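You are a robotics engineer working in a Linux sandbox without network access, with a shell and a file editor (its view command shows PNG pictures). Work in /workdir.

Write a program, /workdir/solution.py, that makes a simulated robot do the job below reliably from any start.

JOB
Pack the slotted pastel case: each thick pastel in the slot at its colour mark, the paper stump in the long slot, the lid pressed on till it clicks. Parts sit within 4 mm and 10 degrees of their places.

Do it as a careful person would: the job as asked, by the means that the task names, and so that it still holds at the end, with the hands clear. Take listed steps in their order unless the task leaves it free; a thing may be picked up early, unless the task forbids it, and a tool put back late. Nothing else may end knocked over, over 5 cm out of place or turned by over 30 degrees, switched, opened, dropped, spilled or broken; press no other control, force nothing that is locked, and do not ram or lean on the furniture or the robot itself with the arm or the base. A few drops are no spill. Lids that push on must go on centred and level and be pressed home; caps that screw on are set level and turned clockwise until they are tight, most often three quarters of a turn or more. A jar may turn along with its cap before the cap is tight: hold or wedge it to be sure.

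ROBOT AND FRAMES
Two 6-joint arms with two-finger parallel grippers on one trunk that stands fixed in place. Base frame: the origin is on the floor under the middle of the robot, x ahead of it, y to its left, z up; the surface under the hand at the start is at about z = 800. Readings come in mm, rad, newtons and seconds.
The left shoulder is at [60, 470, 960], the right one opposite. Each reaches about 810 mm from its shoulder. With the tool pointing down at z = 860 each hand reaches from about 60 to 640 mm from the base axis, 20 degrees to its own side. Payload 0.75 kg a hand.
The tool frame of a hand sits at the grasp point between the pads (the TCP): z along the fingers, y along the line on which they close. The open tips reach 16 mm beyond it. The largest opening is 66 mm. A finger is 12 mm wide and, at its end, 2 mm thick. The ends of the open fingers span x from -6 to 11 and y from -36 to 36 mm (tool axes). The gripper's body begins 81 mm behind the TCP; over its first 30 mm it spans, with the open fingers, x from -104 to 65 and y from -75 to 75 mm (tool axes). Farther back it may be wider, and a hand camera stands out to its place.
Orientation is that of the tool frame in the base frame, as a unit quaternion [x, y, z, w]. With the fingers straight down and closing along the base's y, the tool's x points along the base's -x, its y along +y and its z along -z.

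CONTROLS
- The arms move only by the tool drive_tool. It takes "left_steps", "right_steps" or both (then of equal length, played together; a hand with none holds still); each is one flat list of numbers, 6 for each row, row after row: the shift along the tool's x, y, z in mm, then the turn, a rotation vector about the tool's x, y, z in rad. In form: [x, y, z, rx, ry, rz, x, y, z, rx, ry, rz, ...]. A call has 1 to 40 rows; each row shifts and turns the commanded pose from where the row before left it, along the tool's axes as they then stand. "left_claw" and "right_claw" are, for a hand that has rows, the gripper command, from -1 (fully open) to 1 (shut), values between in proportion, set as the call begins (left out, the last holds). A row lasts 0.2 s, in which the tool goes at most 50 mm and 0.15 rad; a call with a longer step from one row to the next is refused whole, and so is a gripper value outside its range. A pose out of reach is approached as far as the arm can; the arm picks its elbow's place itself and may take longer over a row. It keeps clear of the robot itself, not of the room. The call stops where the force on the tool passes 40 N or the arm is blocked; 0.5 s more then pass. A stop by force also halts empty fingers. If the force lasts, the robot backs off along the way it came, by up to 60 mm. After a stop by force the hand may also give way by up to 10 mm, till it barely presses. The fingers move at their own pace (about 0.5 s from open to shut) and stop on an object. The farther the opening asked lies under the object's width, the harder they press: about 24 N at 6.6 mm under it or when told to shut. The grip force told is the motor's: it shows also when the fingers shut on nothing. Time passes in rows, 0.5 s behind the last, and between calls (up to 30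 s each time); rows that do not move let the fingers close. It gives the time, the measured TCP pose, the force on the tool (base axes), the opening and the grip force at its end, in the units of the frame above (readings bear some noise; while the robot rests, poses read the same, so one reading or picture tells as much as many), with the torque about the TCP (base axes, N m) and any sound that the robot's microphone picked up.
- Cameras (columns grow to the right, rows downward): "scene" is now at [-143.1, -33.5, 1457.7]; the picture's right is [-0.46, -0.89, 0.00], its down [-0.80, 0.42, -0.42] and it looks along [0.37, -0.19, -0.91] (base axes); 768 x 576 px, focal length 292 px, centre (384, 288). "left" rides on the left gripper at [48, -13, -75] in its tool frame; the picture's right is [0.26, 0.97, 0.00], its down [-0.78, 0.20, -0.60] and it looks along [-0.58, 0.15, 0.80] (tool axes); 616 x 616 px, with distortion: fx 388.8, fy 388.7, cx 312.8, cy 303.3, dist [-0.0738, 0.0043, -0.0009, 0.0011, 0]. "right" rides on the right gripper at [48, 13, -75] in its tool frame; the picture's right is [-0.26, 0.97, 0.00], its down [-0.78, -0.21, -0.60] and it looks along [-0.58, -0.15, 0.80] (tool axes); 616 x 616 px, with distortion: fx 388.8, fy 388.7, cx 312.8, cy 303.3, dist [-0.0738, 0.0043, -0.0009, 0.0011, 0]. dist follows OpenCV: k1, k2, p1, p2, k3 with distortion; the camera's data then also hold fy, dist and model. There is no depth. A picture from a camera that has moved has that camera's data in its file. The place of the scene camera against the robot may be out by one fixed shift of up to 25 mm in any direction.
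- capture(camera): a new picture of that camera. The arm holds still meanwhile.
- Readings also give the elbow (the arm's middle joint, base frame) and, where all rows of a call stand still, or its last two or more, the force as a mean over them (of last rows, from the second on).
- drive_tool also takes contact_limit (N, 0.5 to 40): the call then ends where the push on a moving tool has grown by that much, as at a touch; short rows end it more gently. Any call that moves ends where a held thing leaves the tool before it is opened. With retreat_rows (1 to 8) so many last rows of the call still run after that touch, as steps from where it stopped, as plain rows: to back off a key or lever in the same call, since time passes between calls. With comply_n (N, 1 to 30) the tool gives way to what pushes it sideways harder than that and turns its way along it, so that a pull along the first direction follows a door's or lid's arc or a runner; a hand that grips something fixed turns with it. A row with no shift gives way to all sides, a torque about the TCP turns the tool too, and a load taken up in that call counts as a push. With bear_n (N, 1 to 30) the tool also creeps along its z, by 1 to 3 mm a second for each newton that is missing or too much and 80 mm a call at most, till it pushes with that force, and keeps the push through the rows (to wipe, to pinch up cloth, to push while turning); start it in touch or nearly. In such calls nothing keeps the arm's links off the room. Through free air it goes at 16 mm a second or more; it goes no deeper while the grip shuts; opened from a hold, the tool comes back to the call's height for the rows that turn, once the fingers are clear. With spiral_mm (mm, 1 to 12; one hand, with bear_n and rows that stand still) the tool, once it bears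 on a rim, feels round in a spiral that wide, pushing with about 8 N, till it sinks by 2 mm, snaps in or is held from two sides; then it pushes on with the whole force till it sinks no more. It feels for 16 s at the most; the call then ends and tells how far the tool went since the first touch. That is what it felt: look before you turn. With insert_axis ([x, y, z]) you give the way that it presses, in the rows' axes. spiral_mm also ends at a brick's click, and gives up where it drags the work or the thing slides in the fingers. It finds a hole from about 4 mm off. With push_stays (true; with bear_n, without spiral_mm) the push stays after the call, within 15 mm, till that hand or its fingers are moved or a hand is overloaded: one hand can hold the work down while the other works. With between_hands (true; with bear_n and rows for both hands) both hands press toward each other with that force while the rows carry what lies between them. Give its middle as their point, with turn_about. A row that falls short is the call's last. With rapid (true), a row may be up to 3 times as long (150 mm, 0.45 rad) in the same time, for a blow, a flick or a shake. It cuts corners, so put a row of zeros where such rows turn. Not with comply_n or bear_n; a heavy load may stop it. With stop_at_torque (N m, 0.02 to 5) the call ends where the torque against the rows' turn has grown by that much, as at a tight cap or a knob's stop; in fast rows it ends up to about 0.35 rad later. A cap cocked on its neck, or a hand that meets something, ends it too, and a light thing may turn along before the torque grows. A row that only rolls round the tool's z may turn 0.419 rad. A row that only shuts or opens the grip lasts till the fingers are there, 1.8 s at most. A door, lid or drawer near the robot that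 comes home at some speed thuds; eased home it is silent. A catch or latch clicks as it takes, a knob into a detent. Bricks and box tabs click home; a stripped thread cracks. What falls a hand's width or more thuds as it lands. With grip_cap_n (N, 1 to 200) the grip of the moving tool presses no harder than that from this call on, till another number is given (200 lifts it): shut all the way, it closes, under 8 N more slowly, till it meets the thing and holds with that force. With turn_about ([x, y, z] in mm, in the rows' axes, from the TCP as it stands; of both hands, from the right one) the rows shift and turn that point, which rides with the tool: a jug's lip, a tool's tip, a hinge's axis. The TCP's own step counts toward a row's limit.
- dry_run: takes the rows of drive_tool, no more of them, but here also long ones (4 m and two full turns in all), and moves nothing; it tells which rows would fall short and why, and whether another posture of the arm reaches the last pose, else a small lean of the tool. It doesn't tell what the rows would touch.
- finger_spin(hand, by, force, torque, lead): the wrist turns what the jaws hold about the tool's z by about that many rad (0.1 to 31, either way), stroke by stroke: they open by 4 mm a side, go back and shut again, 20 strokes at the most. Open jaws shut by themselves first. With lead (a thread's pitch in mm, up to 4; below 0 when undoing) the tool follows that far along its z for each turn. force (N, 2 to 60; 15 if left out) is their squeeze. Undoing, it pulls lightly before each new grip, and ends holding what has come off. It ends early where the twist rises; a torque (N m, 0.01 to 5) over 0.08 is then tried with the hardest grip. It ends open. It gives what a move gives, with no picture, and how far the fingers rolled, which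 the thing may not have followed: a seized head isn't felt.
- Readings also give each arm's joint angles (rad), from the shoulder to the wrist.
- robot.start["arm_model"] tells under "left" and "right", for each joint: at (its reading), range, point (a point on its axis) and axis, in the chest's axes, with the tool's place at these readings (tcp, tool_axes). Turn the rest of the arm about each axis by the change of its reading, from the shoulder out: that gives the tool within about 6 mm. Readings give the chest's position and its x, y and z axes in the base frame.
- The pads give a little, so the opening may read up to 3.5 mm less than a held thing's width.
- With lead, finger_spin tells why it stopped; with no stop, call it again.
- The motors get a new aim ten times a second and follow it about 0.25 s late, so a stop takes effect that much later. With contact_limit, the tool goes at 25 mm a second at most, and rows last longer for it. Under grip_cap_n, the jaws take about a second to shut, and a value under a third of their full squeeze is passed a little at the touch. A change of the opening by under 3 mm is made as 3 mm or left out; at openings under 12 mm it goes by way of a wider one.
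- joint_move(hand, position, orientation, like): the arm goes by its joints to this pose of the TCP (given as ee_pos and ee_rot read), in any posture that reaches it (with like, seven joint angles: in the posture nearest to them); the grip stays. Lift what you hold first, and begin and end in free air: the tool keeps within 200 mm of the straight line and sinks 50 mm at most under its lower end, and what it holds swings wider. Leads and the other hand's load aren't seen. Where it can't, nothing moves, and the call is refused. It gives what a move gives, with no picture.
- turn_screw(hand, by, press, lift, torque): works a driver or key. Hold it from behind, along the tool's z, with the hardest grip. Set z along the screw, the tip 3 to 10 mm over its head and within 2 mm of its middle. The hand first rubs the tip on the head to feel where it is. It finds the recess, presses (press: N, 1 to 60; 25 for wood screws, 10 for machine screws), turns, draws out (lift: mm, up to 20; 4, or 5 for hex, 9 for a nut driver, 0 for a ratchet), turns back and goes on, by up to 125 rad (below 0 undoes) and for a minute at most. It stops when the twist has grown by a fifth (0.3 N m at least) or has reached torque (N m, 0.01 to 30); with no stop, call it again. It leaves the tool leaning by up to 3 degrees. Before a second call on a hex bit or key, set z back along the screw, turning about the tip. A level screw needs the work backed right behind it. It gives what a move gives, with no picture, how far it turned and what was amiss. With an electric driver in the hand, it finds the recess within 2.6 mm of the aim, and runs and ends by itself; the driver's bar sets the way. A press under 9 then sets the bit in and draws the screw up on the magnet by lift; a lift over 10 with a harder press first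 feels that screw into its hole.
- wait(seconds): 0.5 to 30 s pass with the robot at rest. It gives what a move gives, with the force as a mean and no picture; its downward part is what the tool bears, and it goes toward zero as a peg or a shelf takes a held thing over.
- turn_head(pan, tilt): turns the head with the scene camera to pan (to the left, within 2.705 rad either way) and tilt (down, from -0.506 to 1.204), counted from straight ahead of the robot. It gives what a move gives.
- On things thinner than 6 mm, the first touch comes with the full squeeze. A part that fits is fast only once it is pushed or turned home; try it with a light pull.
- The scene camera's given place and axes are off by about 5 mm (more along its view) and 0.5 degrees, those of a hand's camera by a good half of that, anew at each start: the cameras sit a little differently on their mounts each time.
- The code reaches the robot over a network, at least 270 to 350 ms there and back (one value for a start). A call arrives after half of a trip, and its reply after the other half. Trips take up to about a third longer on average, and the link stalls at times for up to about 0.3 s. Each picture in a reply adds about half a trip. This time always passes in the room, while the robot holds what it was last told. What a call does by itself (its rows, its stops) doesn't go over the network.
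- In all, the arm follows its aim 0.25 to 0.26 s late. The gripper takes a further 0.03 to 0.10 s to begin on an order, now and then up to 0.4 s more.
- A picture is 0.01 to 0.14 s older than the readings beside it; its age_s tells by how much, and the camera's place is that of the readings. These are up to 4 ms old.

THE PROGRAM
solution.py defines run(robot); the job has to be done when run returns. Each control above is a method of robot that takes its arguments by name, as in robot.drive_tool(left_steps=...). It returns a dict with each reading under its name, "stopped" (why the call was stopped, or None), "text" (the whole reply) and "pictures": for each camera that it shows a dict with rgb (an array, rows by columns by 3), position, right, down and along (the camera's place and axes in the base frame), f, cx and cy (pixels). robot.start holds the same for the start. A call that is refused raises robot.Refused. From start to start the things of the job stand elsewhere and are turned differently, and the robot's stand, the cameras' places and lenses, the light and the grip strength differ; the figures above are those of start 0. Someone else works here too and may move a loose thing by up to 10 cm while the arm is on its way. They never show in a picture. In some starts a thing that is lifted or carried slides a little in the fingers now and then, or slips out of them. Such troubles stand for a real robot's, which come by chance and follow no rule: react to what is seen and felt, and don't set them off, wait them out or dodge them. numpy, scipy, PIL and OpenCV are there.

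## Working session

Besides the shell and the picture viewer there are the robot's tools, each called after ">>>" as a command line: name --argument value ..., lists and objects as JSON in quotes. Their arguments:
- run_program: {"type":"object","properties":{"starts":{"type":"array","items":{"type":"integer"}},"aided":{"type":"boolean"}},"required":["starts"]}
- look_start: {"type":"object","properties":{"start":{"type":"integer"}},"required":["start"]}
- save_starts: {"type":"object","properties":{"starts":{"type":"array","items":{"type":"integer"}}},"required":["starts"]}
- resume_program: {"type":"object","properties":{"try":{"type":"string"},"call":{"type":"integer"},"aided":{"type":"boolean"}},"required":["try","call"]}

Start 0 reads:
clock: 0.0
left_ee_pos: [343.0, 81.6, 1012.2]
left_ee_rot: [0.002, 1.0, 0.007, -0.005]
left_wrist_force: [-0.5, 0.2, 0.4]
left_ft_torque: [0.02, 0.0, 0.02]
left_width: 66.0
left_finger_force: 0.2
left_joint angles: [0.941, 0.45, 0.0, 1.094, 0.0, 1.614, 0.937]
left_elbow: [167.9, 320.9, 1204.0]
right_ee_pos: [355.8, -218.8, 1050.2]
right_ee_rot: [-0.002, 1.0, -0.004, -0.005]
right_wrist_force: [0.2, -0.3, 0.7]
right_ft_torque: [-0.06, 0.05, -0.02]
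right_width: 66.0
right_finger_force: 0.1
right_joint angles: [0.703, 0.106, 0.0, 1.471, 0.0, 1.578, 0.7]
right_elbow: [129.0, -411.0, 1252.0]
chest position: [-0.0, 0.0, 960.1]
chest axes: [[1.0, 0.0, 0.0], [0.0, 1.0, 0.0], [0.0, 0.0, 1.0]]
head pan, tilt: [-0.483, 1.14]
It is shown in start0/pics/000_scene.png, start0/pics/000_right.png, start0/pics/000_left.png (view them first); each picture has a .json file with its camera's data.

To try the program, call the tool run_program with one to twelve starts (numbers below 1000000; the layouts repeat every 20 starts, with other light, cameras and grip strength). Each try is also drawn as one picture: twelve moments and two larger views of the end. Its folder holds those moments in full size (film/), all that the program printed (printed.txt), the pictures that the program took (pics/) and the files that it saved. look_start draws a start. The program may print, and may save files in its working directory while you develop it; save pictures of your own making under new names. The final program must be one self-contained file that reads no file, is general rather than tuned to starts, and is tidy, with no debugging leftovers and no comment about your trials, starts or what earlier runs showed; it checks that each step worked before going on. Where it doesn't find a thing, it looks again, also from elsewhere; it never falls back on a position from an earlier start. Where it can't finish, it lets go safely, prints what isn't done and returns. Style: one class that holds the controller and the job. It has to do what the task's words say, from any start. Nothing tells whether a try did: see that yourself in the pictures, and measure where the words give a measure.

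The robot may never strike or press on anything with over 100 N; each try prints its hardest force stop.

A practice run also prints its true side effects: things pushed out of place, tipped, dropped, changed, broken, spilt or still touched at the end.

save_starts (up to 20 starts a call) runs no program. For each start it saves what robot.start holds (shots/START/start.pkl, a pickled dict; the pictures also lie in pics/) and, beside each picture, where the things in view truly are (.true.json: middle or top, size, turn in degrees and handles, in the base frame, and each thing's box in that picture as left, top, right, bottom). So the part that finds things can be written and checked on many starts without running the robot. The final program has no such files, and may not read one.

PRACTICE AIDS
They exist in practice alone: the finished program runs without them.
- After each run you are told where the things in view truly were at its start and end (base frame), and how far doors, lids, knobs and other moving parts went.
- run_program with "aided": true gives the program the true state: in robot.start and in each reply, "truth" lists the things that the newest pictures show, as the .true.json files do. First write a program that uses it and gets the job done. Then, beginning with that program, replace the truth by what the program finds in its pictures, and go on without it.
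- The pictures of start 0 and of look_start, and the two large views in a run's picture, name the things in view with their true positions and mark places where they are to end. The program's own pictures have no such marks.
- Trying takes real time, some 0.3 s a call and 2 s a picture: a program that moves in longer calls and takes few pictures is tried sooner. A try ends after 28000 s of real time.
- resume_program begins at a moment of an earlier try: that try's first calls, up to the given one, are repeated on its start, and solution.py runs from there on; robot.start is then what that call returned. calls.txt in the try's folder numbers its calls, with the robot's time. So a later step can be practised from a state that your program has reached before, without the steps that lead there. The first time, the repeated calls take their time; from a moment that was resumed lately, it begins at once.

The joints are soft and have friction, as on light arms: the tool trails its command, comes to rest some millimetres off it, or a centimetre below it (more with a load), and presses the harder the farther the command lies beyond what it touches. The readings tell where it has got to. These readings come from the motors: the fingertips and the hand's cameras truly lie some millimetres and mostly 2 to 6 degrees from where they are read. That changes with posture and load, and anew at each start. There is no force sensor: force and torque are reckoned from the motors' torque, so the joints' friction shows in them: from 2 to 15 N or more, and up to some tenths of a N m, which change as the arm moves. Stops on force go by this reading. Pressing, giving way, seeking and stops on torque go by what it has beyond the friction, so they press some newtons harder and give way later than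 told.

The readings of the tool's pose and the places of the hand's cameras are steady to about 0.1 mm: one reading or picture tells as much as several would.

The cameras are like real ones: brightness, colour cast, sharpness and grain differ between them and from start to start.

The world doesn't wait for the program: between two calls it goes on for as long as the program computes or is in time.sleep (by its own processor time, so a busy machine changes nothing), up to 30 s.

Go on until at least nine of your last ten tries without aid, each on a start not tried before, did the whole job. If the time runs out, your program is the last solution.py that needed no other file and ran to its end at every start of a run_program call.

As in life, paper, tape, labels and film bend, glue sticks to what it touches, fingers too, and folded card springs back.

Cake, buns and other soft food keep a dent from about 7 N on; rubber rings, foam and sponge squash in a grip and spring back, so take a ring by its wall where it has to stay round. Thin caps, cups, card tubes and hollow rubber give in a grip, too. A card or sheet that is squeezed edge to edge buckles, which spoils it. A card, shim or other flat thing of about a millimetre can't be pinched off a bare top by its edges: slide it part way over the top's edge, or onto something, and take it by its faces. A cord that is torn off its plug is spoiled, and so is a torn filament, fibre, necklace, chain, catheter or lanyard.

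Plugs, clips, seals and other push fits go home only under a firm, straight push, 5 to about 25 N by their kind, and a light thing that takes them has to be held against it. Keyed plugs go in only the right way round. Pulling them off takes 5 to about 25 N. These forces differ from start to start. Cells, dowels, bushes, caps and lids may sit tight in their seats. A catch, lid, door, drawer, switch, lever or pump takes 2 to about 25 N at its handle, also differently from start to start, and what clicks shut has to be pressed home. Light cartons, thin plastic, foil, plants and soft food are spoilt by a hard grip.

```bash
cd /workdir; ls -laR . | head -50; cat start0/pics/*.json; nproc; free -g; python3 -c "import cv2, scipy, numpy; print(cv2.__version__, scipy.__version__, numpy.__version__)"
```

```text
.:
total 16
drwxr-xr-x  4 agent agent 4096 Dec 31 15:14 .
drwxr-xr-x 22 root  root  4096 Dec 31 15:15 ..
drwxr-xr-x  2 agent agent 4096 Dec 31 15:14 pics
drwxr-xr-x  3 agent agent 4096 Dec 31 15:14 start0

./pics:
total 8
drwxr-xr-x 2 agent agent 4096 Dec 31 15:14 .
drwxr-xr-x 4 agent agent 4096 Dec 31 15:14 ..

./start0:
total 12
drwxr-xr-x 3 agent agent 4096 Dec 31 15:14 .
drwxr-xr-x 4 agent agent 4096 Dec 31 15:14 ..
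drwxr-xr-x 2 agent agent 4096 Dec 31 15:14 pics

./start0/pics:
total 1680
drwxr-xr-x 2 agent agent   4096 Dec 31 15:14 .
drwxr-xr-x 3 agent agent   4096 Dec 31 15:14 ..
-rw-r--r-- 1 agent agent    273 Jan  1  1970 000_left.json
-rw-r--r-- 1 agent agent 515620 Jan  1  1970 000_left.png
-rw-r--r-- 1 agent agent    278 Jan  1  1970 000_right.json
-rw-r--r-- 1 agent agent 502460 Jan  1  1970 000_right.png
-rw-r--r-- 1 agent agent    197 Jan  1  1970 000_scene.json
-rw-r--r-- 1 agent agent 679794 Jan  1  1970 000_scene.png
{"position": [294.6, 68.1, 1087.7], "right": [-0.2515, 0.9678, 0.0136], "down": [0.7823, 0.195, 0.5915], "along": [0.5698, 0.1594, -0.8061], "f": 388.8, "cx": 312.8, "cy": 303.3, "fy": 388.7, "dist": [-0.0738, 0.0043, -0.0009, 0.0011, 0], "model": "radial", "age_s": 0.051}{"position": [308.1, -205.2, 1124.5], "right": [0.2526, 0.9674, -0.0141], "down": [0.7825, -0.1957, 0.5911], "along": [0.5691, -0.1604, -0.8065], "f": 388.8, "cx": 312.8, "cy": 303.3, "fy": 388.7, "dist": [-0.0738, 0.0043, -0.0009, 0.0011, 0], "model": "radial", "age_s": 0.038}{"position": [-143.1, -33.5, 1457.7], "right": [-0.4644, -0.8856, 0.0], "down": [-0.8047, 0.422, -0.4175], "along": [0.3697, -0.1939, -0.9087], "f": 291.5, "cx": 384.0, "cy": 288.0, "age_s": 0.054}2
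               total        used        free      shared  buff/cache   available
Mem:               3           0           3           0           0           3
Swap:              0           0           0
4.12.0 1.16.1 2.3.5
```

View /workdir/start0/pics/000_scene.png

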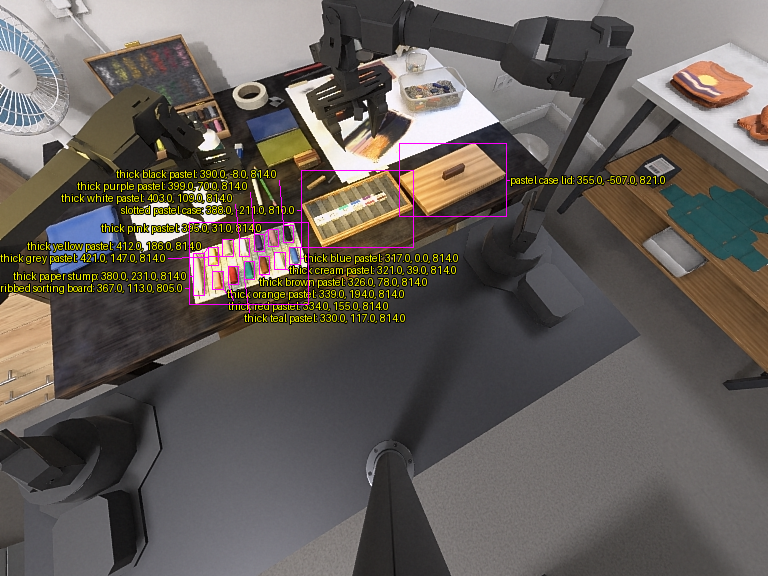

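View /workdir/start0/pics/000_right.png

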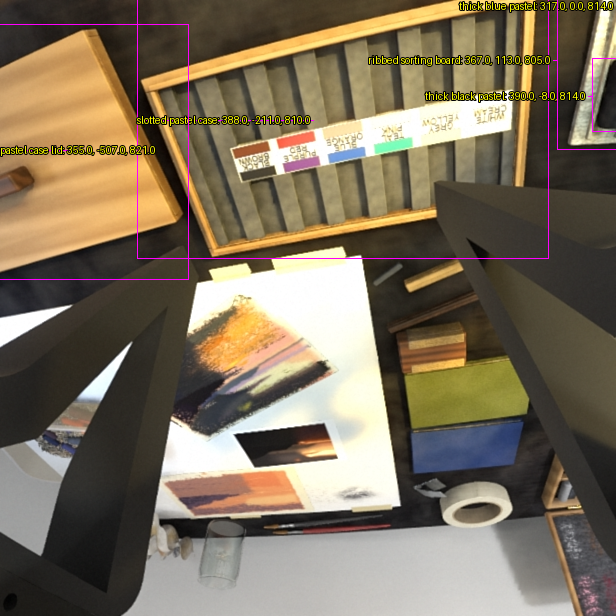

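View /workdir/start0/pics/000_left.png

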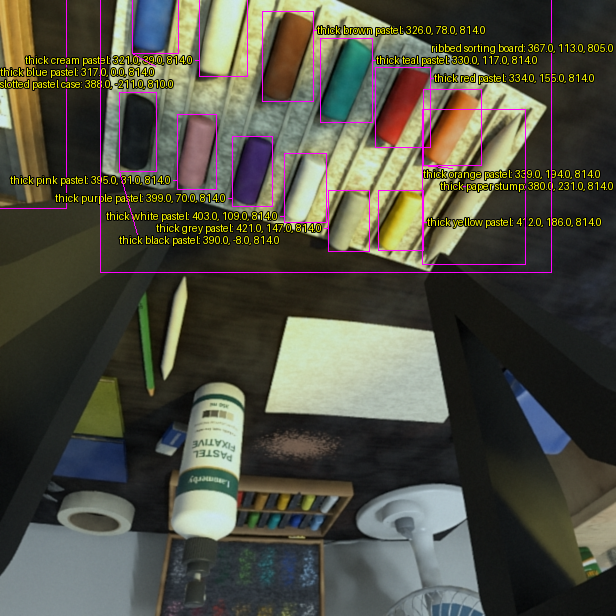

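>>> save_starts --starts '[0,1,2,3,4,5,6,7,8,9,10,11,12,13,14,15,16,17,18,19]'

```text
shots/0: start.pkl, pics/000_scene.true.json, pics/000_right.true.json, pics/000_left.true.json
shots/1: start.pkl, pics/000_scene.true.json, pics/000_right.true.json, pics/000_left.true.json
shots/2: start.pkl, pics/000_scene.true.json, pics/000_right.true.json, pics/000_left.true.json
shots/3: start.pkl, pics/000_scene.true.json, pics/000_right.true.json, pics/000_left.true.json
shots/4: start.pkl, pics/000_scene.true.json, pics/000_right.true.json, pics/000_left.true.json
shots/5: start.pkl, pics/000_scene.true.json, pics/000_right.true.json, pics/000_left.true.json
shots/6: start.pkl, pics/000_scene.true.json, pics/000_right.true.json, pics/000_left.true.json
shots/7: start.pkl, pics/000_scene.true.json, pics/000_right.true.json, pics/000_left.true.json
shots/8: start.pkl, pics/000_scene.true.json, pics/000_right.true.json, pics/000_left.true.json
shots/9: start.pkl, pics/000_scene.true.json, pics/000_right.true.json, pics/000_left.true.json
shots/10: start.pkl, pics/000_scene.true.json, pics/000_right.true.json, pics/000_left.true.json
shots/11: start.pkl, pics/000_scene.true.json, pics/000_right.true.json, pics/000_left.true.json
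shots/12: start.pkl, pics/000_scene.true.json, pics/000_right.true.json, pics/000_left.true.json
shots/13: start.pkl, pics/000_scene.true.json, pics/000_right.true.json, pics/000_left.true.json
shots/14: start.pkl, pics/000_scene.true.json, pics/000_right.true.json, pics/000_left.true.json
shots/15: start.pkl, pics/000_scene.true.json, pics/000_right.true.json, pics/000_left.true.json
shots/16: start.pkl, pics/000_scene.true.json, pics/000_right.true.json, pics/000_left.true.json
shots/17: start.pkl, pics/000_scene.true.json, pics/000_right.true.json, pics/000_left.true.json
shots/18: start.pkl, pics/000_scene.true.json, pics/000_right.true.json, pics/000_left.true.json
shots/19: start.pkl, pics/000_scene.true.json, pics/000_right.true.json, pics/000_left.true.json
```

```bash
cd /workdir; ls shots/0 shots/0/pics; cat shots/0/pics/000_scene.true.json; echo; python3 -c "
import pickle
d=pickle.load(open('shots/0/start.pkl','rb'))
for k,v in d.items():
    if k=='pictures':
        for c,p in v.items():
            print(c,{a:(b if a!='rgb' else b.shape) for a,b in p.items()})
    else: print(k,repr(v))
"
```

```text
shots/0:
pics
start.pkl

shots/0/pics:
000_left.json
000_left.png
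000_left.true.json
000_right.json
000_right.png
000_right.true.json
000_scene.json
000_scene.png
000_scene.true.json
{"time_s": 0.0, "things": [{"name": "slotted pastel case", "centre": [388.0, -211.0, 810.0], "size": [274.0, 151.0, 21.0], "yaw": -90.0, "tilt": 0, "foot_top_z": [800.0, 821.0], "box": [301, 170, 413, 247]}, {"name": "thick cream pastel", "centre": [321.0, 39.0, 814.0], "size": [46.0, 17.0, 16.0], "yaw": -6.0, "tilt": 0, "foot_top_z": [806.0, 822.0], "box": [274, 252, 285, 269]}, {"name": "thick yellow pastel", "centre": [412.0, 186.0, 814.0], "size": [47.0, 17.0, 16.0], "yaw": -6.0, "tilt": 0, "foot_top_z": [806.0, 822.0], "box": [208, 247, 218, 265]}, {"name": "thick pink pastel", "centre": [395.0, 31.0, 814.0], "size": [47.0, 18.0, 16.0], "yaw": -6.0, "tilt": 0, "foot_top_z": [806.0, 822.0], "box": [268, 229, 278, 246]}, {"name": "thick orange pastel", "centre": [339.0, 194.0, 814.0], "size": [46.0, 18.0, 16.0], "yaw": -6.0, "tilt": 0, "foot_top_z": [806.0, 822.0], "box": [212, 271, 223, 289]}, {"name": "thick red pastel", "centre": [334.0, 155.0, 814.0], "size": [47.0, 17.0, 16.0], "yaw": -6.0, "tilt": 0, "foot_top_z": [806.0, 822.0], "box": [228, 266, 238, 284]}, {"name": "thick brown pastel", "centre": [326.0, 78.0, 814.0], "size": [47.0, 18.0, 16.0], "yaw": -6.0, "tilt": 0, "foot_top_z": [806.0, 822.0], "box": [259, 256, 269, 274]}, {"name": "thick white pastel", "centre": [403.0, 109.0, 814.0], "size": [47.0, 18.0, 15.0], "yaw": -6.0, "tilt": 0, "foot_top_z": [806.0, 821.0], "box": [239, 238, 249, 256]}, {"name": "thick grey pastel", "centre": [421.0, 147.0, 814.0], "size": [47.0, 18.0, 16.0], "yaw": 177.0, "tilt": 0, "foot_top_z": [806.0, 822.0], "box": [222, 239, 233, 256]}, {"name": "thick teal pastel", "centre": [330.0, 117.0, 814.0], "size": [47.0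, 17.0, 16.0], "yaw": -6.0, "tilt": 0, "foot_top_z": [806.0, 822.0], "box": [244, 261, 254, 279]}, {"name": "thick blue pastel", "centre": [317.0, 0.0, 814.0], "size": [47.0, 17.0, 16.0], "yaw": -6.0, "tilt": 0, "foot_top_z": [806.0, 822.0], "box": [289, 247, 300, 264]}, {"name": "thick purple pastel", "centre": [399.0, 70.0, 814.0], "size": [46.0, 17.0, 16.0], "yaw": -6.0, "tilt": 0, "foot_top_z": [806.0, 822.0], "box": [254, 234, 264, 251]}, {"name": "thick black pastel", "centre": [390.0, -8.0, 814.0], "size": [47.0, 18.0, 16.0], "yaw": -6.0, "tilt": 0, "foot_top_z": [806.0, 822.0], "box": [283, 225, 293, 242]}, {"name": "thick paper stump", "centre": [380.0, 231.0, 814.0], "size": [128.0, 16.0, 16.0], "yaw": -6.0, "tilt": 15, "foot_top_z": [804.0, 824.0], "box": [193, 253, 204, 295]}, {"name": "pastel case lid", "centre": [355.0, -507.0, 821.0], "size": [274.0, 151.0, 43.0], "yaw": -87.0, "tilt": 0, "foot_top_z": [800.0, 843.0], "box": [399, 143, 506, 216]}, {"name": "ribbed sorting board", "centre": [367.0, 113.0, 805.0], "size": [280.0, 150.0, 10.0], "yaw": -96.0, "tilt": 0, "foot_top_z": [800.0, 810.0], "box": [189, 222, 308, 304]}]}
stopped None
text 'clock: 0.0\nleft_ee_pos: [343.0, 81.6, 1012.2]\nleft_ee_rot: [0.002, 1.0, 0.007, -0.005]\nleft_wrist_force: [-0.5, 0.2, 0.4]\nleft_ft_torque: [0.02, 0.0, 0.02]\nleft_width: 66.0\nleft_finger_force: 0.2\nleft_joint angles: [0.941, 0.45, 0.0, 1.094, 0.0, 1.614, 0.937]\nleft_elbow: [167.9, 320.9, 1204.0]\nright_ee_pos: [355.8, -218.8, 1050.2]\nright_ee_rot: [-0.002, 1.0, -0.004, -0.005]\nright_wrist_force: [0.2, -0.3, 0.7]\nright_ft_torque: [-0.06, 0.05, -0.02]\nright_width: 66.0\nright_finger_force: 0.1\nright_joint angles: [0.703, 0.106, 0.0, 1.471, 0.0, 1.578, 0.7]\nright_elbow: [129.0, -411.0, 1252.0]\nchest position: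 [-0.0, 0.0, 960.1]\nchest axes: [[1.0, 0.0, 0.0], [0.0, 1.0, 0.0], [0.0, 0.0, 1.0]]\nhead pan, tilt: [-0.483, 1.14]'
clock 0.0
left_ee_pos [343.0, 81.6, 1012.2]
left_ee_rot [0.002, 1.0, 0.007, -0.005]
left_wrist_force [-0.5, 0.2, 0.4]
left_ft_torque [0.02, 0.0, 0.02]
left_width 66.0
left_finger_force 0.2
left_joint angles [0.941, 0.45, 0.0, 1.094, 0.0, 1.614, 0.937]
left_elbow [167.9, 320.9, 1204.0]
right_ee_pos [355.8, -218.8, 1050.2]
right_ee_rot [-0.002, 1.0, -0.004, -0.005]
right_wrist_force [0.2, -0.3, 0.7]
right_ft_torque [-0.06, 0.05, -0.02]
right_width 66.0
right_finger_force 0.1
right_joint angles [0.703, 0.106, 0.0, 1.471, 0.0, 1.578, 0.7]
right_elbow [129.0, -411.0, 1252.0]
chest position [-0.0, 0.0, 960.1]
chest axes [[1.0, 0.0, 0.0], [0.0, 1.0, 0.0], [0.0, 0.0, 1.0]]
head pan, tilt [-0.483, 1.14]
scene {'position': array([-143.1,  -33.5, 1457.7]), 'right': array([-0.4644, -0.8856,  0.    ]), 'down': array([-0.8047,  0.422 , -0.4175]), 'along': array([ 0.3697, -0.1939, -0.9087]), 'f': 291.5, 'cx': 384.0, 'cy': 288.0, 'age_s': 0.054, 'rgb': (576, 768, 3)}
right {'position': array([ 308.1, -205.2, 1124.5]), 'right': array([ 0.2526,  0.9674, -0.0141]), 'down': array([ 0.7825, -0.1957,  0.5911]), 'along': array([ 0.5691, -0.1604, -0.8065]), 'f': 388.8, 'cx': 312.8, 'cy': 303.3, 'fy': 388.7, 'dist': array([-0.0738,  0.0043, -0.0009,  0.0011,  0.    ]), 'model': 'radial', 'age_s': 0.038, 'rgb': (616, 616, 3)}
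left {'position': array([ 294.6,   68.1, 1087.7]), 'right': array([-0.2515,  0.9678,  0.0136]), 'down': array([0.7823, 0.195 , 0.5915]), 'along': array([ 0.5698,  0.1594, -0.8061]), 'f': 388.8, 'cx': 312.8, 'cy': 303.3, 'fy': 388.7, 'dist': array([-0.0738,  0.0043, -0.0009,  0.0011,  0.    ]), 'model': 'radial', 'age_s': 0.051, 'rgb': (616, 616, 3)}
arm_model {'left': {'at': [0.94126, 0.45029, 0.00017, 1.09415, 0.0, 1.6153, 0.93637], 'range': [[-3.05433, 3.05433], [-1.81514, 1.22173], [0.0, 0.0], [0.03491, 3.10669], [-3.05433, 3.05433], [-1.8326, 2.19911], [-3.05433, 3.05433]], 'point': [[60.0, 470.0, -48.1], [60.0, 470.0, 0.0], [60.0, 470.0, 0.0], [168.4, 321.1, 244.2], [286.1, 159.5, 249.4], [345.0, 78.7, 252.1], [343.9, 80.2, 147.3]], 'axis': [[0.0, 0.0, -1.0], [0.8083, 0.5887, 0.0], [0.0, 0.0, 0.0], [0.8083, 0.5887, 0.0], [-0.5885, 0.8081, -0.0263], [0.8083, 0.5887, 0.0], [0.0107, -0.0147, 0.9998]], 'slides': [False, False, False, False, False, False, False], 'tcp': [342.9, 81.6, 52.3], 'tool_axes': [[-0.9999, 0.0041, 0.0099], [0.0042, 0.9999, 0.0147], [-0.0099, 0.0147, -0.9998]]}, 'right': {'at': [0.70424, 0.10577, 0.0, 1.47201, 0.00087, 1.57813, 0.69953], 'range': [[-3.05433, 3.05433], [-1.81514, 1.22173], [0.0, 0.0], [0.03491, 3.10669], [-3.05433, 3.05433], [-1.8326, 2.19911], [-3.05433, 3.05433]], 'point': [[60.0, -470.0, -48.0], [60.0, -470.0, 0.0], [60.0, -470.0, 0.0], [129.3, -411.1, 292.0], [281.7, -281.7, 290.6], [357.9, -216.9, 289.9], [356.7, -217.8, 185.2]], 'axis': [[0.0, 0.0, 1.0], [-0.6474, 0.7621, 0.0], [0.0, 0.0, 0.0], [-0.6474, 0.7621, 0.0], [0.7621, 0.6474, -0.0071], [-0.6474, 0.7621, 0.0008], [-0.0115, -0.0087, -0.9999]], 'slides': [False, False, False, False, False, False, False], 'tcp': [355.7, -218.7, 90.2], 'tool_axes': [[-0.9999, -0.0039, 0.0107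], [-0.004, 1.0, -0.0087], [-0.0107, -0.0087, -0.9999]]}}
```

```bash
cd /workdir; cat > t_sum.py <<'E'
import json,pickle,glob
for s in range(20):
    d=pickle.load(open(f'shots/{s}/start.pkl','rb'))
    T={}
    for c in ['scene','left','right']:
        for t in json.load(open(f'shots/{s}/pics/000_{c}.true.json'))['things']: T[t['name']]=t
    print('--',s,len(T),d['left_ee_pos'],d['right_ee_pos'],d['head pan, tilt'],d['pictures']['scene']['position'],d['pictures']['scene']['f'],d['pictures']['left']['f'], d['chest position'])
    for n in T:
        if 'pastel' in n and 'thick' in n: continue
        t=T[n];print('   ',n,t['centre'],t['size'],t['yaw'],t['tilt'],t['foot_top_z'], {k:v for k,v in t.items() if k not in('name','centre','size','yaw','tilt','foot_top_z','box')})
    print('   ',[ (n.split()[1],T[n]['size']) for n in T if 'pastel' in n and 'thick' in n][:3], [n.split()[1] for n in T if 'pastel' in n and 'thick' in n])
E
python3 t_sum.py
```

```text
-- 0 16 [343.0, 81.6, 1012.2] [355.8, -218.8, 1050.2] [-0.483, 1.14] [-143.1  -33.5 1457.7] 291.5 388.8 [-0.0, 0.0, 960.1]
    slotted pastel case [388.0, -211.0, 810.0] [274.0, 151.0, 21.0] -90.0 0 [800.0, 821.0] {}
    thick paper stump [380.0, 231.0, 814.0] [128.0, 16.0, 16.0] -6.0 15 [804.0, 824.0] {}
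    pastel case lid [355.0, -507.0, 821.0] [274.0, 151.0, 43.0] -87.0 0 [800.0, 843.0] {}
    ribbed sorting board [367.0, 113.0, 805.0] [280.0, 150.0, 10.0] -96.0 0 [800.0, 810.0] {}
    [('cream', [46.0, 17.0, 16.0]), ('yellow', [47.0, 17.0, 16.0]), ('pink', [47.0, 18.0, 16.0])] ['cream', 'yellow', 'pink', 'orange', 'red', 'brown', 'white', 'grey', 'teal', 'blue', 'purple', 'black']
-- 1 16 [298.9, 188.6, 1099.6] [270.6, -99.4, 1086.8] [-0.185, 1.059] [-128.6  -14.6 1463.9] 337.5 388.8 [0.1, 0.0, 960.0]
    slotted pastel case [431.0, -140.0, 810.0] [274.0, 151.0, 21.0] -84.0 0 [800.0, 821.0] {}
    thick paper stump [426.0, 296.0, 814.0] [128.0, 16.0, 16.0] -9.0 15 [804.0, 824.0] {}
    pastel case lid [416.0, -467.0, 821.0] [274.0, 151.0, 43.0] 100.0 0 [800.0, 843.0] {}
    ribbed sorting board [407.0, 178.0, 805.0] [280.0, 150.0, 10.0] -99.0 0 [800.0, 810.0] {}
    [('cream', [46.0, 17.0, 16.0]), ('yellow', [47.0, 17.0, 16.0]), ('pink', [47.0, 18.0, 16.0])] ['cream', 'yellow', 'pink', 'orange', 'red', 'brown', 'white', 'grey', 'teal', 'blue', 'purple', 'black']
-- 2 16 [329.8, 126.1, 1034.6] [330.9, -122.7, 1013.7] [-0.147, 1.028] [-125.2  -12.1 1466.4] 345.7 388.8 [-0.0, -0.0, 959.9]
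    slotted pastel case [338.0, -163.0, 810.0] [274.0, 151.0, 21.0] -87.0 0 [800.0, 821.0] {}
    thick paper stump [328.0, 297.0, 814.0] [128.0, 16.0, 16.0] 7.0 15 [804.0, 824.0] {}
    pastel case lid [338.0, -458.0, 821.0] [274.0, 151.0, 43.0] -92.0 0 [800.0, 843.0] {}
    ribbed sorting board [341.0, 178.0, 805.0] [280.0, 150.0, 10.0] -83.0 0 [800.0, 810.0] {}
    [('cream', [46.0, 17.0, 16.0]), ('yellow', [47.0, 17.0, 16.0]), ('pink', [47.0, 18.0, 16.0])] ['cream', 'yellow', 'pink', 'orange', 'red', 'brown', 'white', 'grey', 'teal', 'blue', 'purple', 'black']
-- 3 16 [310.3, 170.2, 1069.9] [276.5, -82.4, 1052.7] [-0.155, 0.935] [-117.6  -14.1 1474.4] 369.2 388.8 [0.2, -0.1, 960.2]
    slotted pastel case [491.0, -133.0, 810.0] [274.0, 151.0, 21.0] -93.0 0 [800.0, 821.0] {}
    thick paper stump [442.0, 315.0, 814.0] [128.0, 16.0, 16.0] 11.0 15 [804.0, 824.0] {}
    pastel case lid [479.0, -444.0, 821.0] [274.0, 151.0, 43.0] -101.0 0 [800.0, 843.0] {}
    ribbed sorting board [464.0, 198.0, 805.0] [280.0, 150.0, 10.0] -79.0 0 [800.0, 810.0] {}
    [('cream', [46.0, 17.0, 16.0]), ('yellow', [47.0, 17.0, 16.0]), ('pink', [47.0, 18.0, 16.0])] ['cream', 'yellow', 'pink', 'orange', 'red', 'brown', 'white', 'grey', 'teal', 'blue', 'purple', 'black']
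-- 4 16 [267.9, 108.7, 1080.3] [270.9, -99.8, 1082.4] [-0.333, 0.997] [-126.2  -27.9 1469.1] 346.1 388.8 [-0.1, 0.0, 959.9]
    slotted pastel case [462.0, -161.0, 810.0] [274.0, 151.0, 21.0] -97.0 0 [800.0, 821.0] {}
    thick paper stump [452.0, 283.0, 814.0] [128.0, 16.0, 16.0] -7.0 15 [804.0, 824.0] {}
    pastel case lid [468.0, -468.0, 821.0] [274.0, 151.0, 43.0] -88.0 0 [800.0, 843.0] {}
    ribbed sorting board [438.0, 165.0, 805.0] [280.0, 150.0, 10.0] -97.0 0 [800.0, 810.0] {}
    [('cream', [46.0, 17.0, 16.0]), ('yellow', [47.0, 17.0, 16.0]), ('pink', [47.0, 18.0, 16.0])] ['cream', 'yellow', 'pink', 'orange', 'red', 'brown', 'white', 'grey', 'teal', 'blue', 'purple', 'black']
-- 5 16 [261.4, 122.7, 1068.3] [323.8, -140.7, 1014.0] [-0.305, 0.997] [-125.6  -25.6 1469. ] 294.7 388.8 [-0.0, -0.0, 960.0]
    slotted pastel case [356.0, -194.0, 810.0] [274.0, 151.0, 21.0] -95.0 0 [800.0, 821.0] {}
    thick paper stump [353.0, 254.0, 814.0] [128.0, 16.0, 16.0] 0.0 15 [804.0, 824.0] {}
    pastel case lid [387.0, -520.0, 821.0] [274.0, 151.0, 43.0] -96.0 0 [800.0, 843.0] {}
    ribbed sorting board [353.0, 135.0, 805.0] [280.0, 150.0, 10.0] -90.0 0 [800.0, 810.0] {}
    [('cream', [46.0, 17.0, 16.0]), ('yellow', [47.0, 17.0, 16.0]), ('pink', [47.0, 18.0, 16.0])] ['cream', 'yellow', 'pink', 'orange', 'red', 'brown', 'white', 'grey', 'teal', 'blue', 'purple', 'black']
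-- 6 16 [308.1, 174.2, 1116.7] [319.8, -149.8, 1013.8] [-0.227, 0.92] [-117.7  -20.7 1475.8] 327.7 388.8 [-0.0, 0.0, 960.0]
    slotted pastel case [365.0, -163.0, 810.0] [274.0, 151.0, 21.0] -89.0 0 [800.0, 821.0] {}
    thick paper stump [351.0, 286.0, 814.0] [128.0, 16.0, 16.0] 2.0 15 [804.0, 824.0] {}
    pastel case lid [389.0, -463.0, 821.0] [274.0, 151.0, 43.0] -96.0 0 [800.0, 843.0] {}
    graphite stick [521.0, -141.0, 803.0] [34.0, 6.0, 6.0] 122.0 0 [800.0, 806.0] {}
    [('cream', [46.0, 17.0, 16.0]), ('yellow', [47.0, 17.0, 16.0]), ('pink', [47.0, 18.0, 16.0])] ['cream', 'yellow', 'pink', 'orange', 'red', 'brown', 'white', 'grey', 'teal', 'blue', 'purple', 'black']
-- 7 16 [319.6, 270.0, 1093.3] [281.7, -62.5, 1079.2] [-0.042, 0.738] [-102.5   -4.3 1493.7] 373.3 388.8 [0.3, 0.0, 960.0]
    slotted pastel case [443.0, -49.0, 810.0] [274.0, 151.0, 21.0] -88.0 0 [800.0, 821.0] {}
    thick paper stump [405.0, 396.0, 814.0] [128.0, 16.0, 16.0] -6.0 15 [804.0, 824.0] {}
    pastel case lid [417.0, -361.0, 821.0] [274.0, 151.0, 43.0] 91.0 0 [800.0, 843.0] {}
    ribbed sorting board [393.0, 277.0, 805.0] [280.0, 150.0, 10.0] -96.0 0 [800.0, 810.0] {}
    [('cream', [46.0, 17.0, 16.0]), ('yellow', [47.0, 17.0, 16.0]), ('pink', [47.0, 18.0, 16.0])] ['cream', 'yellow', 'pink', 'orange', 'red', 'brown', 'white', 'grey', 'teal', 'blue', 'purple', 'black']
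-- 8 16 [324.8, 263.1, 1113.8] [351.4, -28.7, 1011.6] [-0.133, 0.819] [-108.6  -13.2 1485.4] 377.7 388.8 [0.1, -0.3, 960.1]
    slotted pastel case [327.0, -83.0, 810.0] [274.0, 151.0, 21.0] -88.0 0 [800.0, 821.0] {}
    thick paper stump [333.0, 347.0, 814.0] [128.0, 16.0, 16.0] 6.0 15 [804.0, 824.0] {}
    pastel case lid [369.0, -398.0, 821.0] [274.0, 151.0, 43.0] -103.0 0 [800.0, 843.0] {}
    oak moulding sample [530.0, -45.0, 805.0] [62.0, 13.0, 10.0] 108.0 0 [800.0, 810.0] {}
    [('cream', [46.0, 17.0, 16.0]), ('yellow', [47.0, 17.0, 16.0]), ('pink', [47.0, 18.0, 16.0])] ['cream', 'yellow', 'pink', 'orange', 'red', 'brown', 'white', 'grey', 'teal', 'blue', 'purple', 'black']
-- 9 16 [366.3, 199.4, 1013.8] [340.1, -90.2, 1012.8] [0.021, 0.672] [ -98.7    2.2 1500.6] 296.6 388.8 [-0.0, 0.2, 960.1]
    slotted pastel case [534.0, -107.0, 810.0] [274.0, 151.0, 21.0] -93.0 0 [800.0, 821.0] {}
    thick paper stump [504.0, 352.0, 814.0] [128.0, 16.0, 16.0] -4.0 15 [804.0, 824.0] {}
    pastel case lid [528.0, -414.0, 821.0] [274.0, 151.0, 43.0] -94.0 0 [800.0, 843.0] {}
    ribbed sorting board [495.0, 234.0, 805.0] [280.0, 150.0, 10.0] -94.0 0 [800.0, 810.0] {}
    [('cream', [46.0, 17.0, 16.0]), ('yellow', [47.0, 17.0, 16.0]), ('pink', [47.0, 18.0, 16.0])] ['cream', 'yellow', 'pink', 'orange', 'red', 'brown', 'white', 'grey', 'teal', 'blue', 'purple', 'black']
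-- 10 16 [350.2, 228.6, 1066.0] [343.4, -80.9, 1033.1] [-0.269, 0.836] [-112.5  -26.  1483.7] 389.4 388.8 [-0.2, -0.0, 960.2]
    slotted pastel case [435.0, -138.0, 810.0] [274.0, 151.0, 21.0] -97.0 0 [800.0, 821.0] {}
    thick paper stump [386.0, 306.0, 814.0] [128.0, 16.0, 16.0] -2.0 15 [804.0, 824.0] {}
    pastel case lid [402.0, -463.0, 821.0] [274.0, 151.0, 43.0] -87.0 0 [800.0, 843.0] {}
    ribbed sorting board [381.0, 187.0, 805.0] [280.0, 150.0, 10.0] -92.0 0 [800.0, 810.0] {}
    [('cream', [46.0, 17.0, 16.0]), ('yellow', [47.0, 17.0, 16.0]), ('pink', [47.0, 18.0, 16.0])] ['cream', 'yellow', 'pink', 'orange', 'red', 'brown', 'white', 'grey', 'teal', 'blue', 'purple', 'black']
-- 11 16 [326.1, 134.9, 1013.3] [339.2, -93.1, 1012.9] [0.143, 0.803] [-107.7   14.3 1487.1] 396.4 388.8 [-0.0, 0.1, 960.1]
    slotted pastel case [488.0, -161.0, 810.0] [274.0, 151.0, 21.0] -98.0 0 [800.0, 821.0] {}
    thick paper stump [429.0, 299.0, 814.0] [128.0, 16.0, 16.0] 0.0 15 [804.0, 824.0] {}
    pastel case lid [490.0, -460.0, 821.0] [274.0, 151.0, 43.0] -90.0 0 [800.0, 843.0] {}
    ribbed sorting board [429.0, 180.0, 805.0] [280.0, 150.0, 10.0] -90.0 0 [800.0, 810.0] {}
    [('cream', [46.0, 17.0, 16.0]), ('yellow', [47.0, 17.0, 16.0]), ('pink', [47.0, 18.0, 16.0])] ['cream', 'yellow', 'pink', 'orange', 'red', 'brown', 'white', 'grey', 'teal', 'blue', 'purple', 'black']
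-- 12 16 [347.4, 232.8, 1088.8] [339.8, -94.0, 1013.7] [-0.278, 0.923] [-119.   -25.1 1475.5] 328.2 388.8 [-0.0, -0.1, 960.2]
    slotted pastel case [402.0, -106.0, 810.0] [274.0, 151.0, 21.0] 84.0 0 [800.0, 821.0] {}
    thick paper stump [410.0, 334.0, 814.0] [128.0, 16.0, 16.0] 0.0 15 [804.0, 824.0] {}
    pastel case lid [431.0, -417.0, 821.0] [274.0, 151.0, 43.0] -86.0 0 [800.0, 843.0] {}
    ribbed sorting board [410.0, 215.0, 805.0] [280.0, 150.0, 10.0] -90.0 0 [800.0, 810.0] {}
    [('cream', [46.0, 17.0, 16.0]), ('yellow', [47.0, 17.0, 16.0]), ('pink', [47.0, 18.0, 16.0])] ['cream', 'yellow', 'pink', 'orange', 'red', 'brown', 'white', 'grey', 'teal', 'blue', 'purple', 'black']
-- 13 16 [327.3, 131.8, 1053.4] [308.8, -172.1, 1077.8] [0.04, 0.827] [-108.5    3.9 1484.7] 381.8 388.8 [-0.2, -0.2, 960.0]
    slotted pastel case [438.0, -205.0, 810.0] [274.0, 151.0, 21.0] -93.0 0 [800.0, 821.0] {}
    thick paper stump [374.0, 228.0, 814.0] [128.0, 16.0, 16.0] 0.0 15 [804.0, 824.0] {}
    pastel case lid [420.0, -519.0, 821.0] [274.0, 151.0, 43.0] -82.0 0 [800.0, 843.0] {}
    ribbed sorting board [374.0, 109.0, 805.0] [280.0, 150.0, 10.0] -90.0 0 [800.0, 810.0] {}
    [('cream', [46.0, 17.0, 16.0]), ('yellow', [47.0, 17.0, 16.0]), ('pink', [47.0, 18.0, 16.0])] ['cream', 'yellow', 'pink', 'orange', 'red', 'brown', 'white', 'grey', 'teal', 'blue', 'purple', 'black']
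-- 14 16 [276.9, 83.6, 1080.8] [372.1, -188.7, 1014.7] [-0.197, 0.768] [-106.4  -20.  1490.6] 350.4 388.8 [-0.0, 0.0, 959.9]
    slotted pastel case [487.0, -195.0, 810.0] [274.0, 151.0, 21.0] 86.0 0 [800.0, 821.0] {}
    thick paper stump [478.0, 225.0, 814.0] [128.0, 16.0, 16.0] 2.0 15 [804.0, 824.0] {}
    pastel case lid [506.0, -502.0, 821.0] [274.0, 151.0, 43.0] 84.0 0 [800.0, 843.0] {}
    ribbed sorting board [483.0, 106.0, 805.0] [280.0, 150.0, 10.0] -88.0 0 [800.0, 810.0] {}
    [('cream', [46.0, 17.0, 16.0]), ('yellow', [47.0, 17.0, 16.0]), ('pink', [47.0, 18.0, 16.0])] ['cream', 'yellow', 'pink', 'orange', 'red', 'brown', 'white', 'grey', 'teal', 'blue', 'purple', 'black']
-- 15 16 [334.4, 251.1, 1100.9] [286.8, -27.5, 1038.8] [-0.082, 1.007] [-122.7   -6.9 1468.3] 310.3 388.8 [-0.2, -0.0, 959.8]
    slotted pastel case [368.0, -94.0, 810.0] [274.0, 151.0, 21.0] 104.0 0 [800.0, 821.0] {}
    thick paper stump [368.0, 354.0, 814.0] [128.0, 16.0, 16.0] 6.0 15 [804.0, 824.0] {}
    pastel case lid [334.0, -410.0, 821.0] [274.0, 151.0, 43.0] 97.0 0 [800.0, 843.0] {}
    ribbed sorting board [379.0, 236.0, 805.0] [280.0, 150.0, 10.0] -84.0 0 [800.0, 810.0] {}
    [('cream', [46.0, 17.0, 16.0]), ('yellow', [47.0, 17.0, 16.0]), ('pink', [47.0, 18.0, 16.0])] ['cream', 'yellow', 'pink', 'orange', 'red', 'brown', 'white', 'grey', 'teal', 'blue', 'purple', 'black']
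-- 16 16 [279.7, 216.3, 1140.5] [284.0, -51.0, 1064.3] [-0.075, 0.813] [-107.7   -7.5 1486. ] 289.3 388.8 [0.1, 0.1, 960.0]
    slotted pastel case [534.0, -44.0, 810.0] [274.0, 151.0, 21.0] -83.0 0 [800.0, 821.0] {}
    thick paper stump [501.0, 402.0, 814.0] [128.0, 16.0, 16.0] 2.0 15 [804.0, 824.0] {}
    pastel case lid [547.0, -356.0, 821.0] [274.0, 151.0, 43.0] -92.0 0 [800.0, 843.0] {}
    ribbed sorting board [505.0, 283.0, 805.0] [280.0, 150.0, 10.0] -88.0 0 [800.0, 810.0] {}
    [('cream', [46.0, 17.0, 16.0]), ('yellow', [47.0, 17.0, 16.0]), ('pink', [47.0, 18.0, 16.0])] ['cream', 'yellow', 'pink', 'orange', 'red', 'brown', 'white', 'grey', 'teal', 'blue', 'purple', 'black']
-- 17 16 [419.4, 243.4, 1013.0] [325.0, -136.6, 1013.5] [-0.148, 0.923] [-116.5  -13.6 1475.5] 308.1 388.8 [-0.1, -0.1, 959.9]
    slotted pastel case [372.0, -154.0, 810.0] [274.0, 151.0, 21.0] -98.0 0 [800.0, 821.0] {}
    thick paper stump [357.0, 276.0, 814.0] [128.0, 16.0, 16.0] -5.0 15 [804.0, 824.0] {}
    pastel case lid [389.0, -460.0, 821.0] [274.0, 151.0, 43.0] -93.0 0 [800.0, 843.0] {}
    ribbed sorting board [346.0, 157.0, 805.0] [280.0, 150.0, 10.0] -95.0 0 [800.0, 810.0] {}
    [('cream', [46.0, 17.0, 16.0]), ('yellow', [47.0, 17.0, 16.0]), ('pink', [47.0, 18.0, 16.0])] ['cream', 'yellow', 'pink', 'orange', 'red', 'brown', 'white', 'grey', 'teal', 'blue', 'purple', 'black']
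-- 18 16 [264.4, 118.0, 1082.5] [324.5, -138.5, 1013.7] [-0.023, 0.62] [ -95.9   -2.5 1506.6] 286.9 388.8 [-0.1, -0.0, 960.0]
    slotted pastel case [469.0, -210.0, 810.0] [274.0, 151.0, 21.0] -87.0 0 [800.0, 821.0] {}
    thick paper stump [437.0, 243.0, 814.0] [128.0, 16.0, 16.0] 12.0 15 [804.0, 824.0] {}
    pastel case lid [463.0, -513.0, 821.0] [274.0, 151.0, 43.0] -92.0 0 [800.0, 843.0] {}
    ribbed sorting board [461.0, 127.0, 805.0] [280.0, 150.0, 10.0] -78.0 0 [800.0, 810.0] {}
    [('cream', [46.0, 17.0, 16.0]), ('yellow', [47.0, 17.0, 16.0]), ('pink', [47.0, 18.0, 16.0])] ['cream', 'yellow', 'pink', 'orange', 'red', 'brown', 'white', 'grey', 'teal', 'blue', 'purple', 'black']
-- 19 16 [302.9, 183.0, 1115.8] [324.7, -137.3, 1013.4] [-0.274, 0.71] [-104.8  -28.7 1496.6] 319.6 388.8 [-0.1, 0.1, 959.9]
    slotted pastel case [474.0, -155.0, 810.0] [274.0, 151.0, 21.0] -95.0 0 [800.0, 821.0] {}
    thick paper stump [453.0, 316.0, 814.0] [128.0, 16.0, 16.0] 7.0 15 [804.0, 824.0] {}
    pastel case lid [426.0, -453.0, 821.0] [274.0, 151.0, 43.0] -89.0 0 [800.0, 843.0] {}
    ribbed sorting board [468.0, 198.0, 805.0] [280.0, 150.0, 10.0] -83.0 0 [800.0, 810.0] {}
    [('cream', [46.0, 17.0, 16.0]), ('yellow', [47.0, 17.0, 16.0]), ('pink', [47.0, 18.0, 16.0])] ['cream', 'yellow', 'pink', 'orange', 'red', 'brown', 'white', 'grey', 'teal', 'blue', 'purple', 'black']
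```

```bash
cd /workdir; python3 -c "
import cv2,numpy as np
for k in range(2):
  ims=[cv2.imread(f'shots/{s}/pics/000_scene.png')[0:420,80:700] for s in range(k*10,k*10+10)]
  ims+= [np.zeros_like(ims[0])]*2
  cv2.imwrite(f'pics/m{k}.png',np.vstack([np.hstack(ims[i*3:i*3+3]) for i in range(4)]))
"
```

```text
(no output)
```

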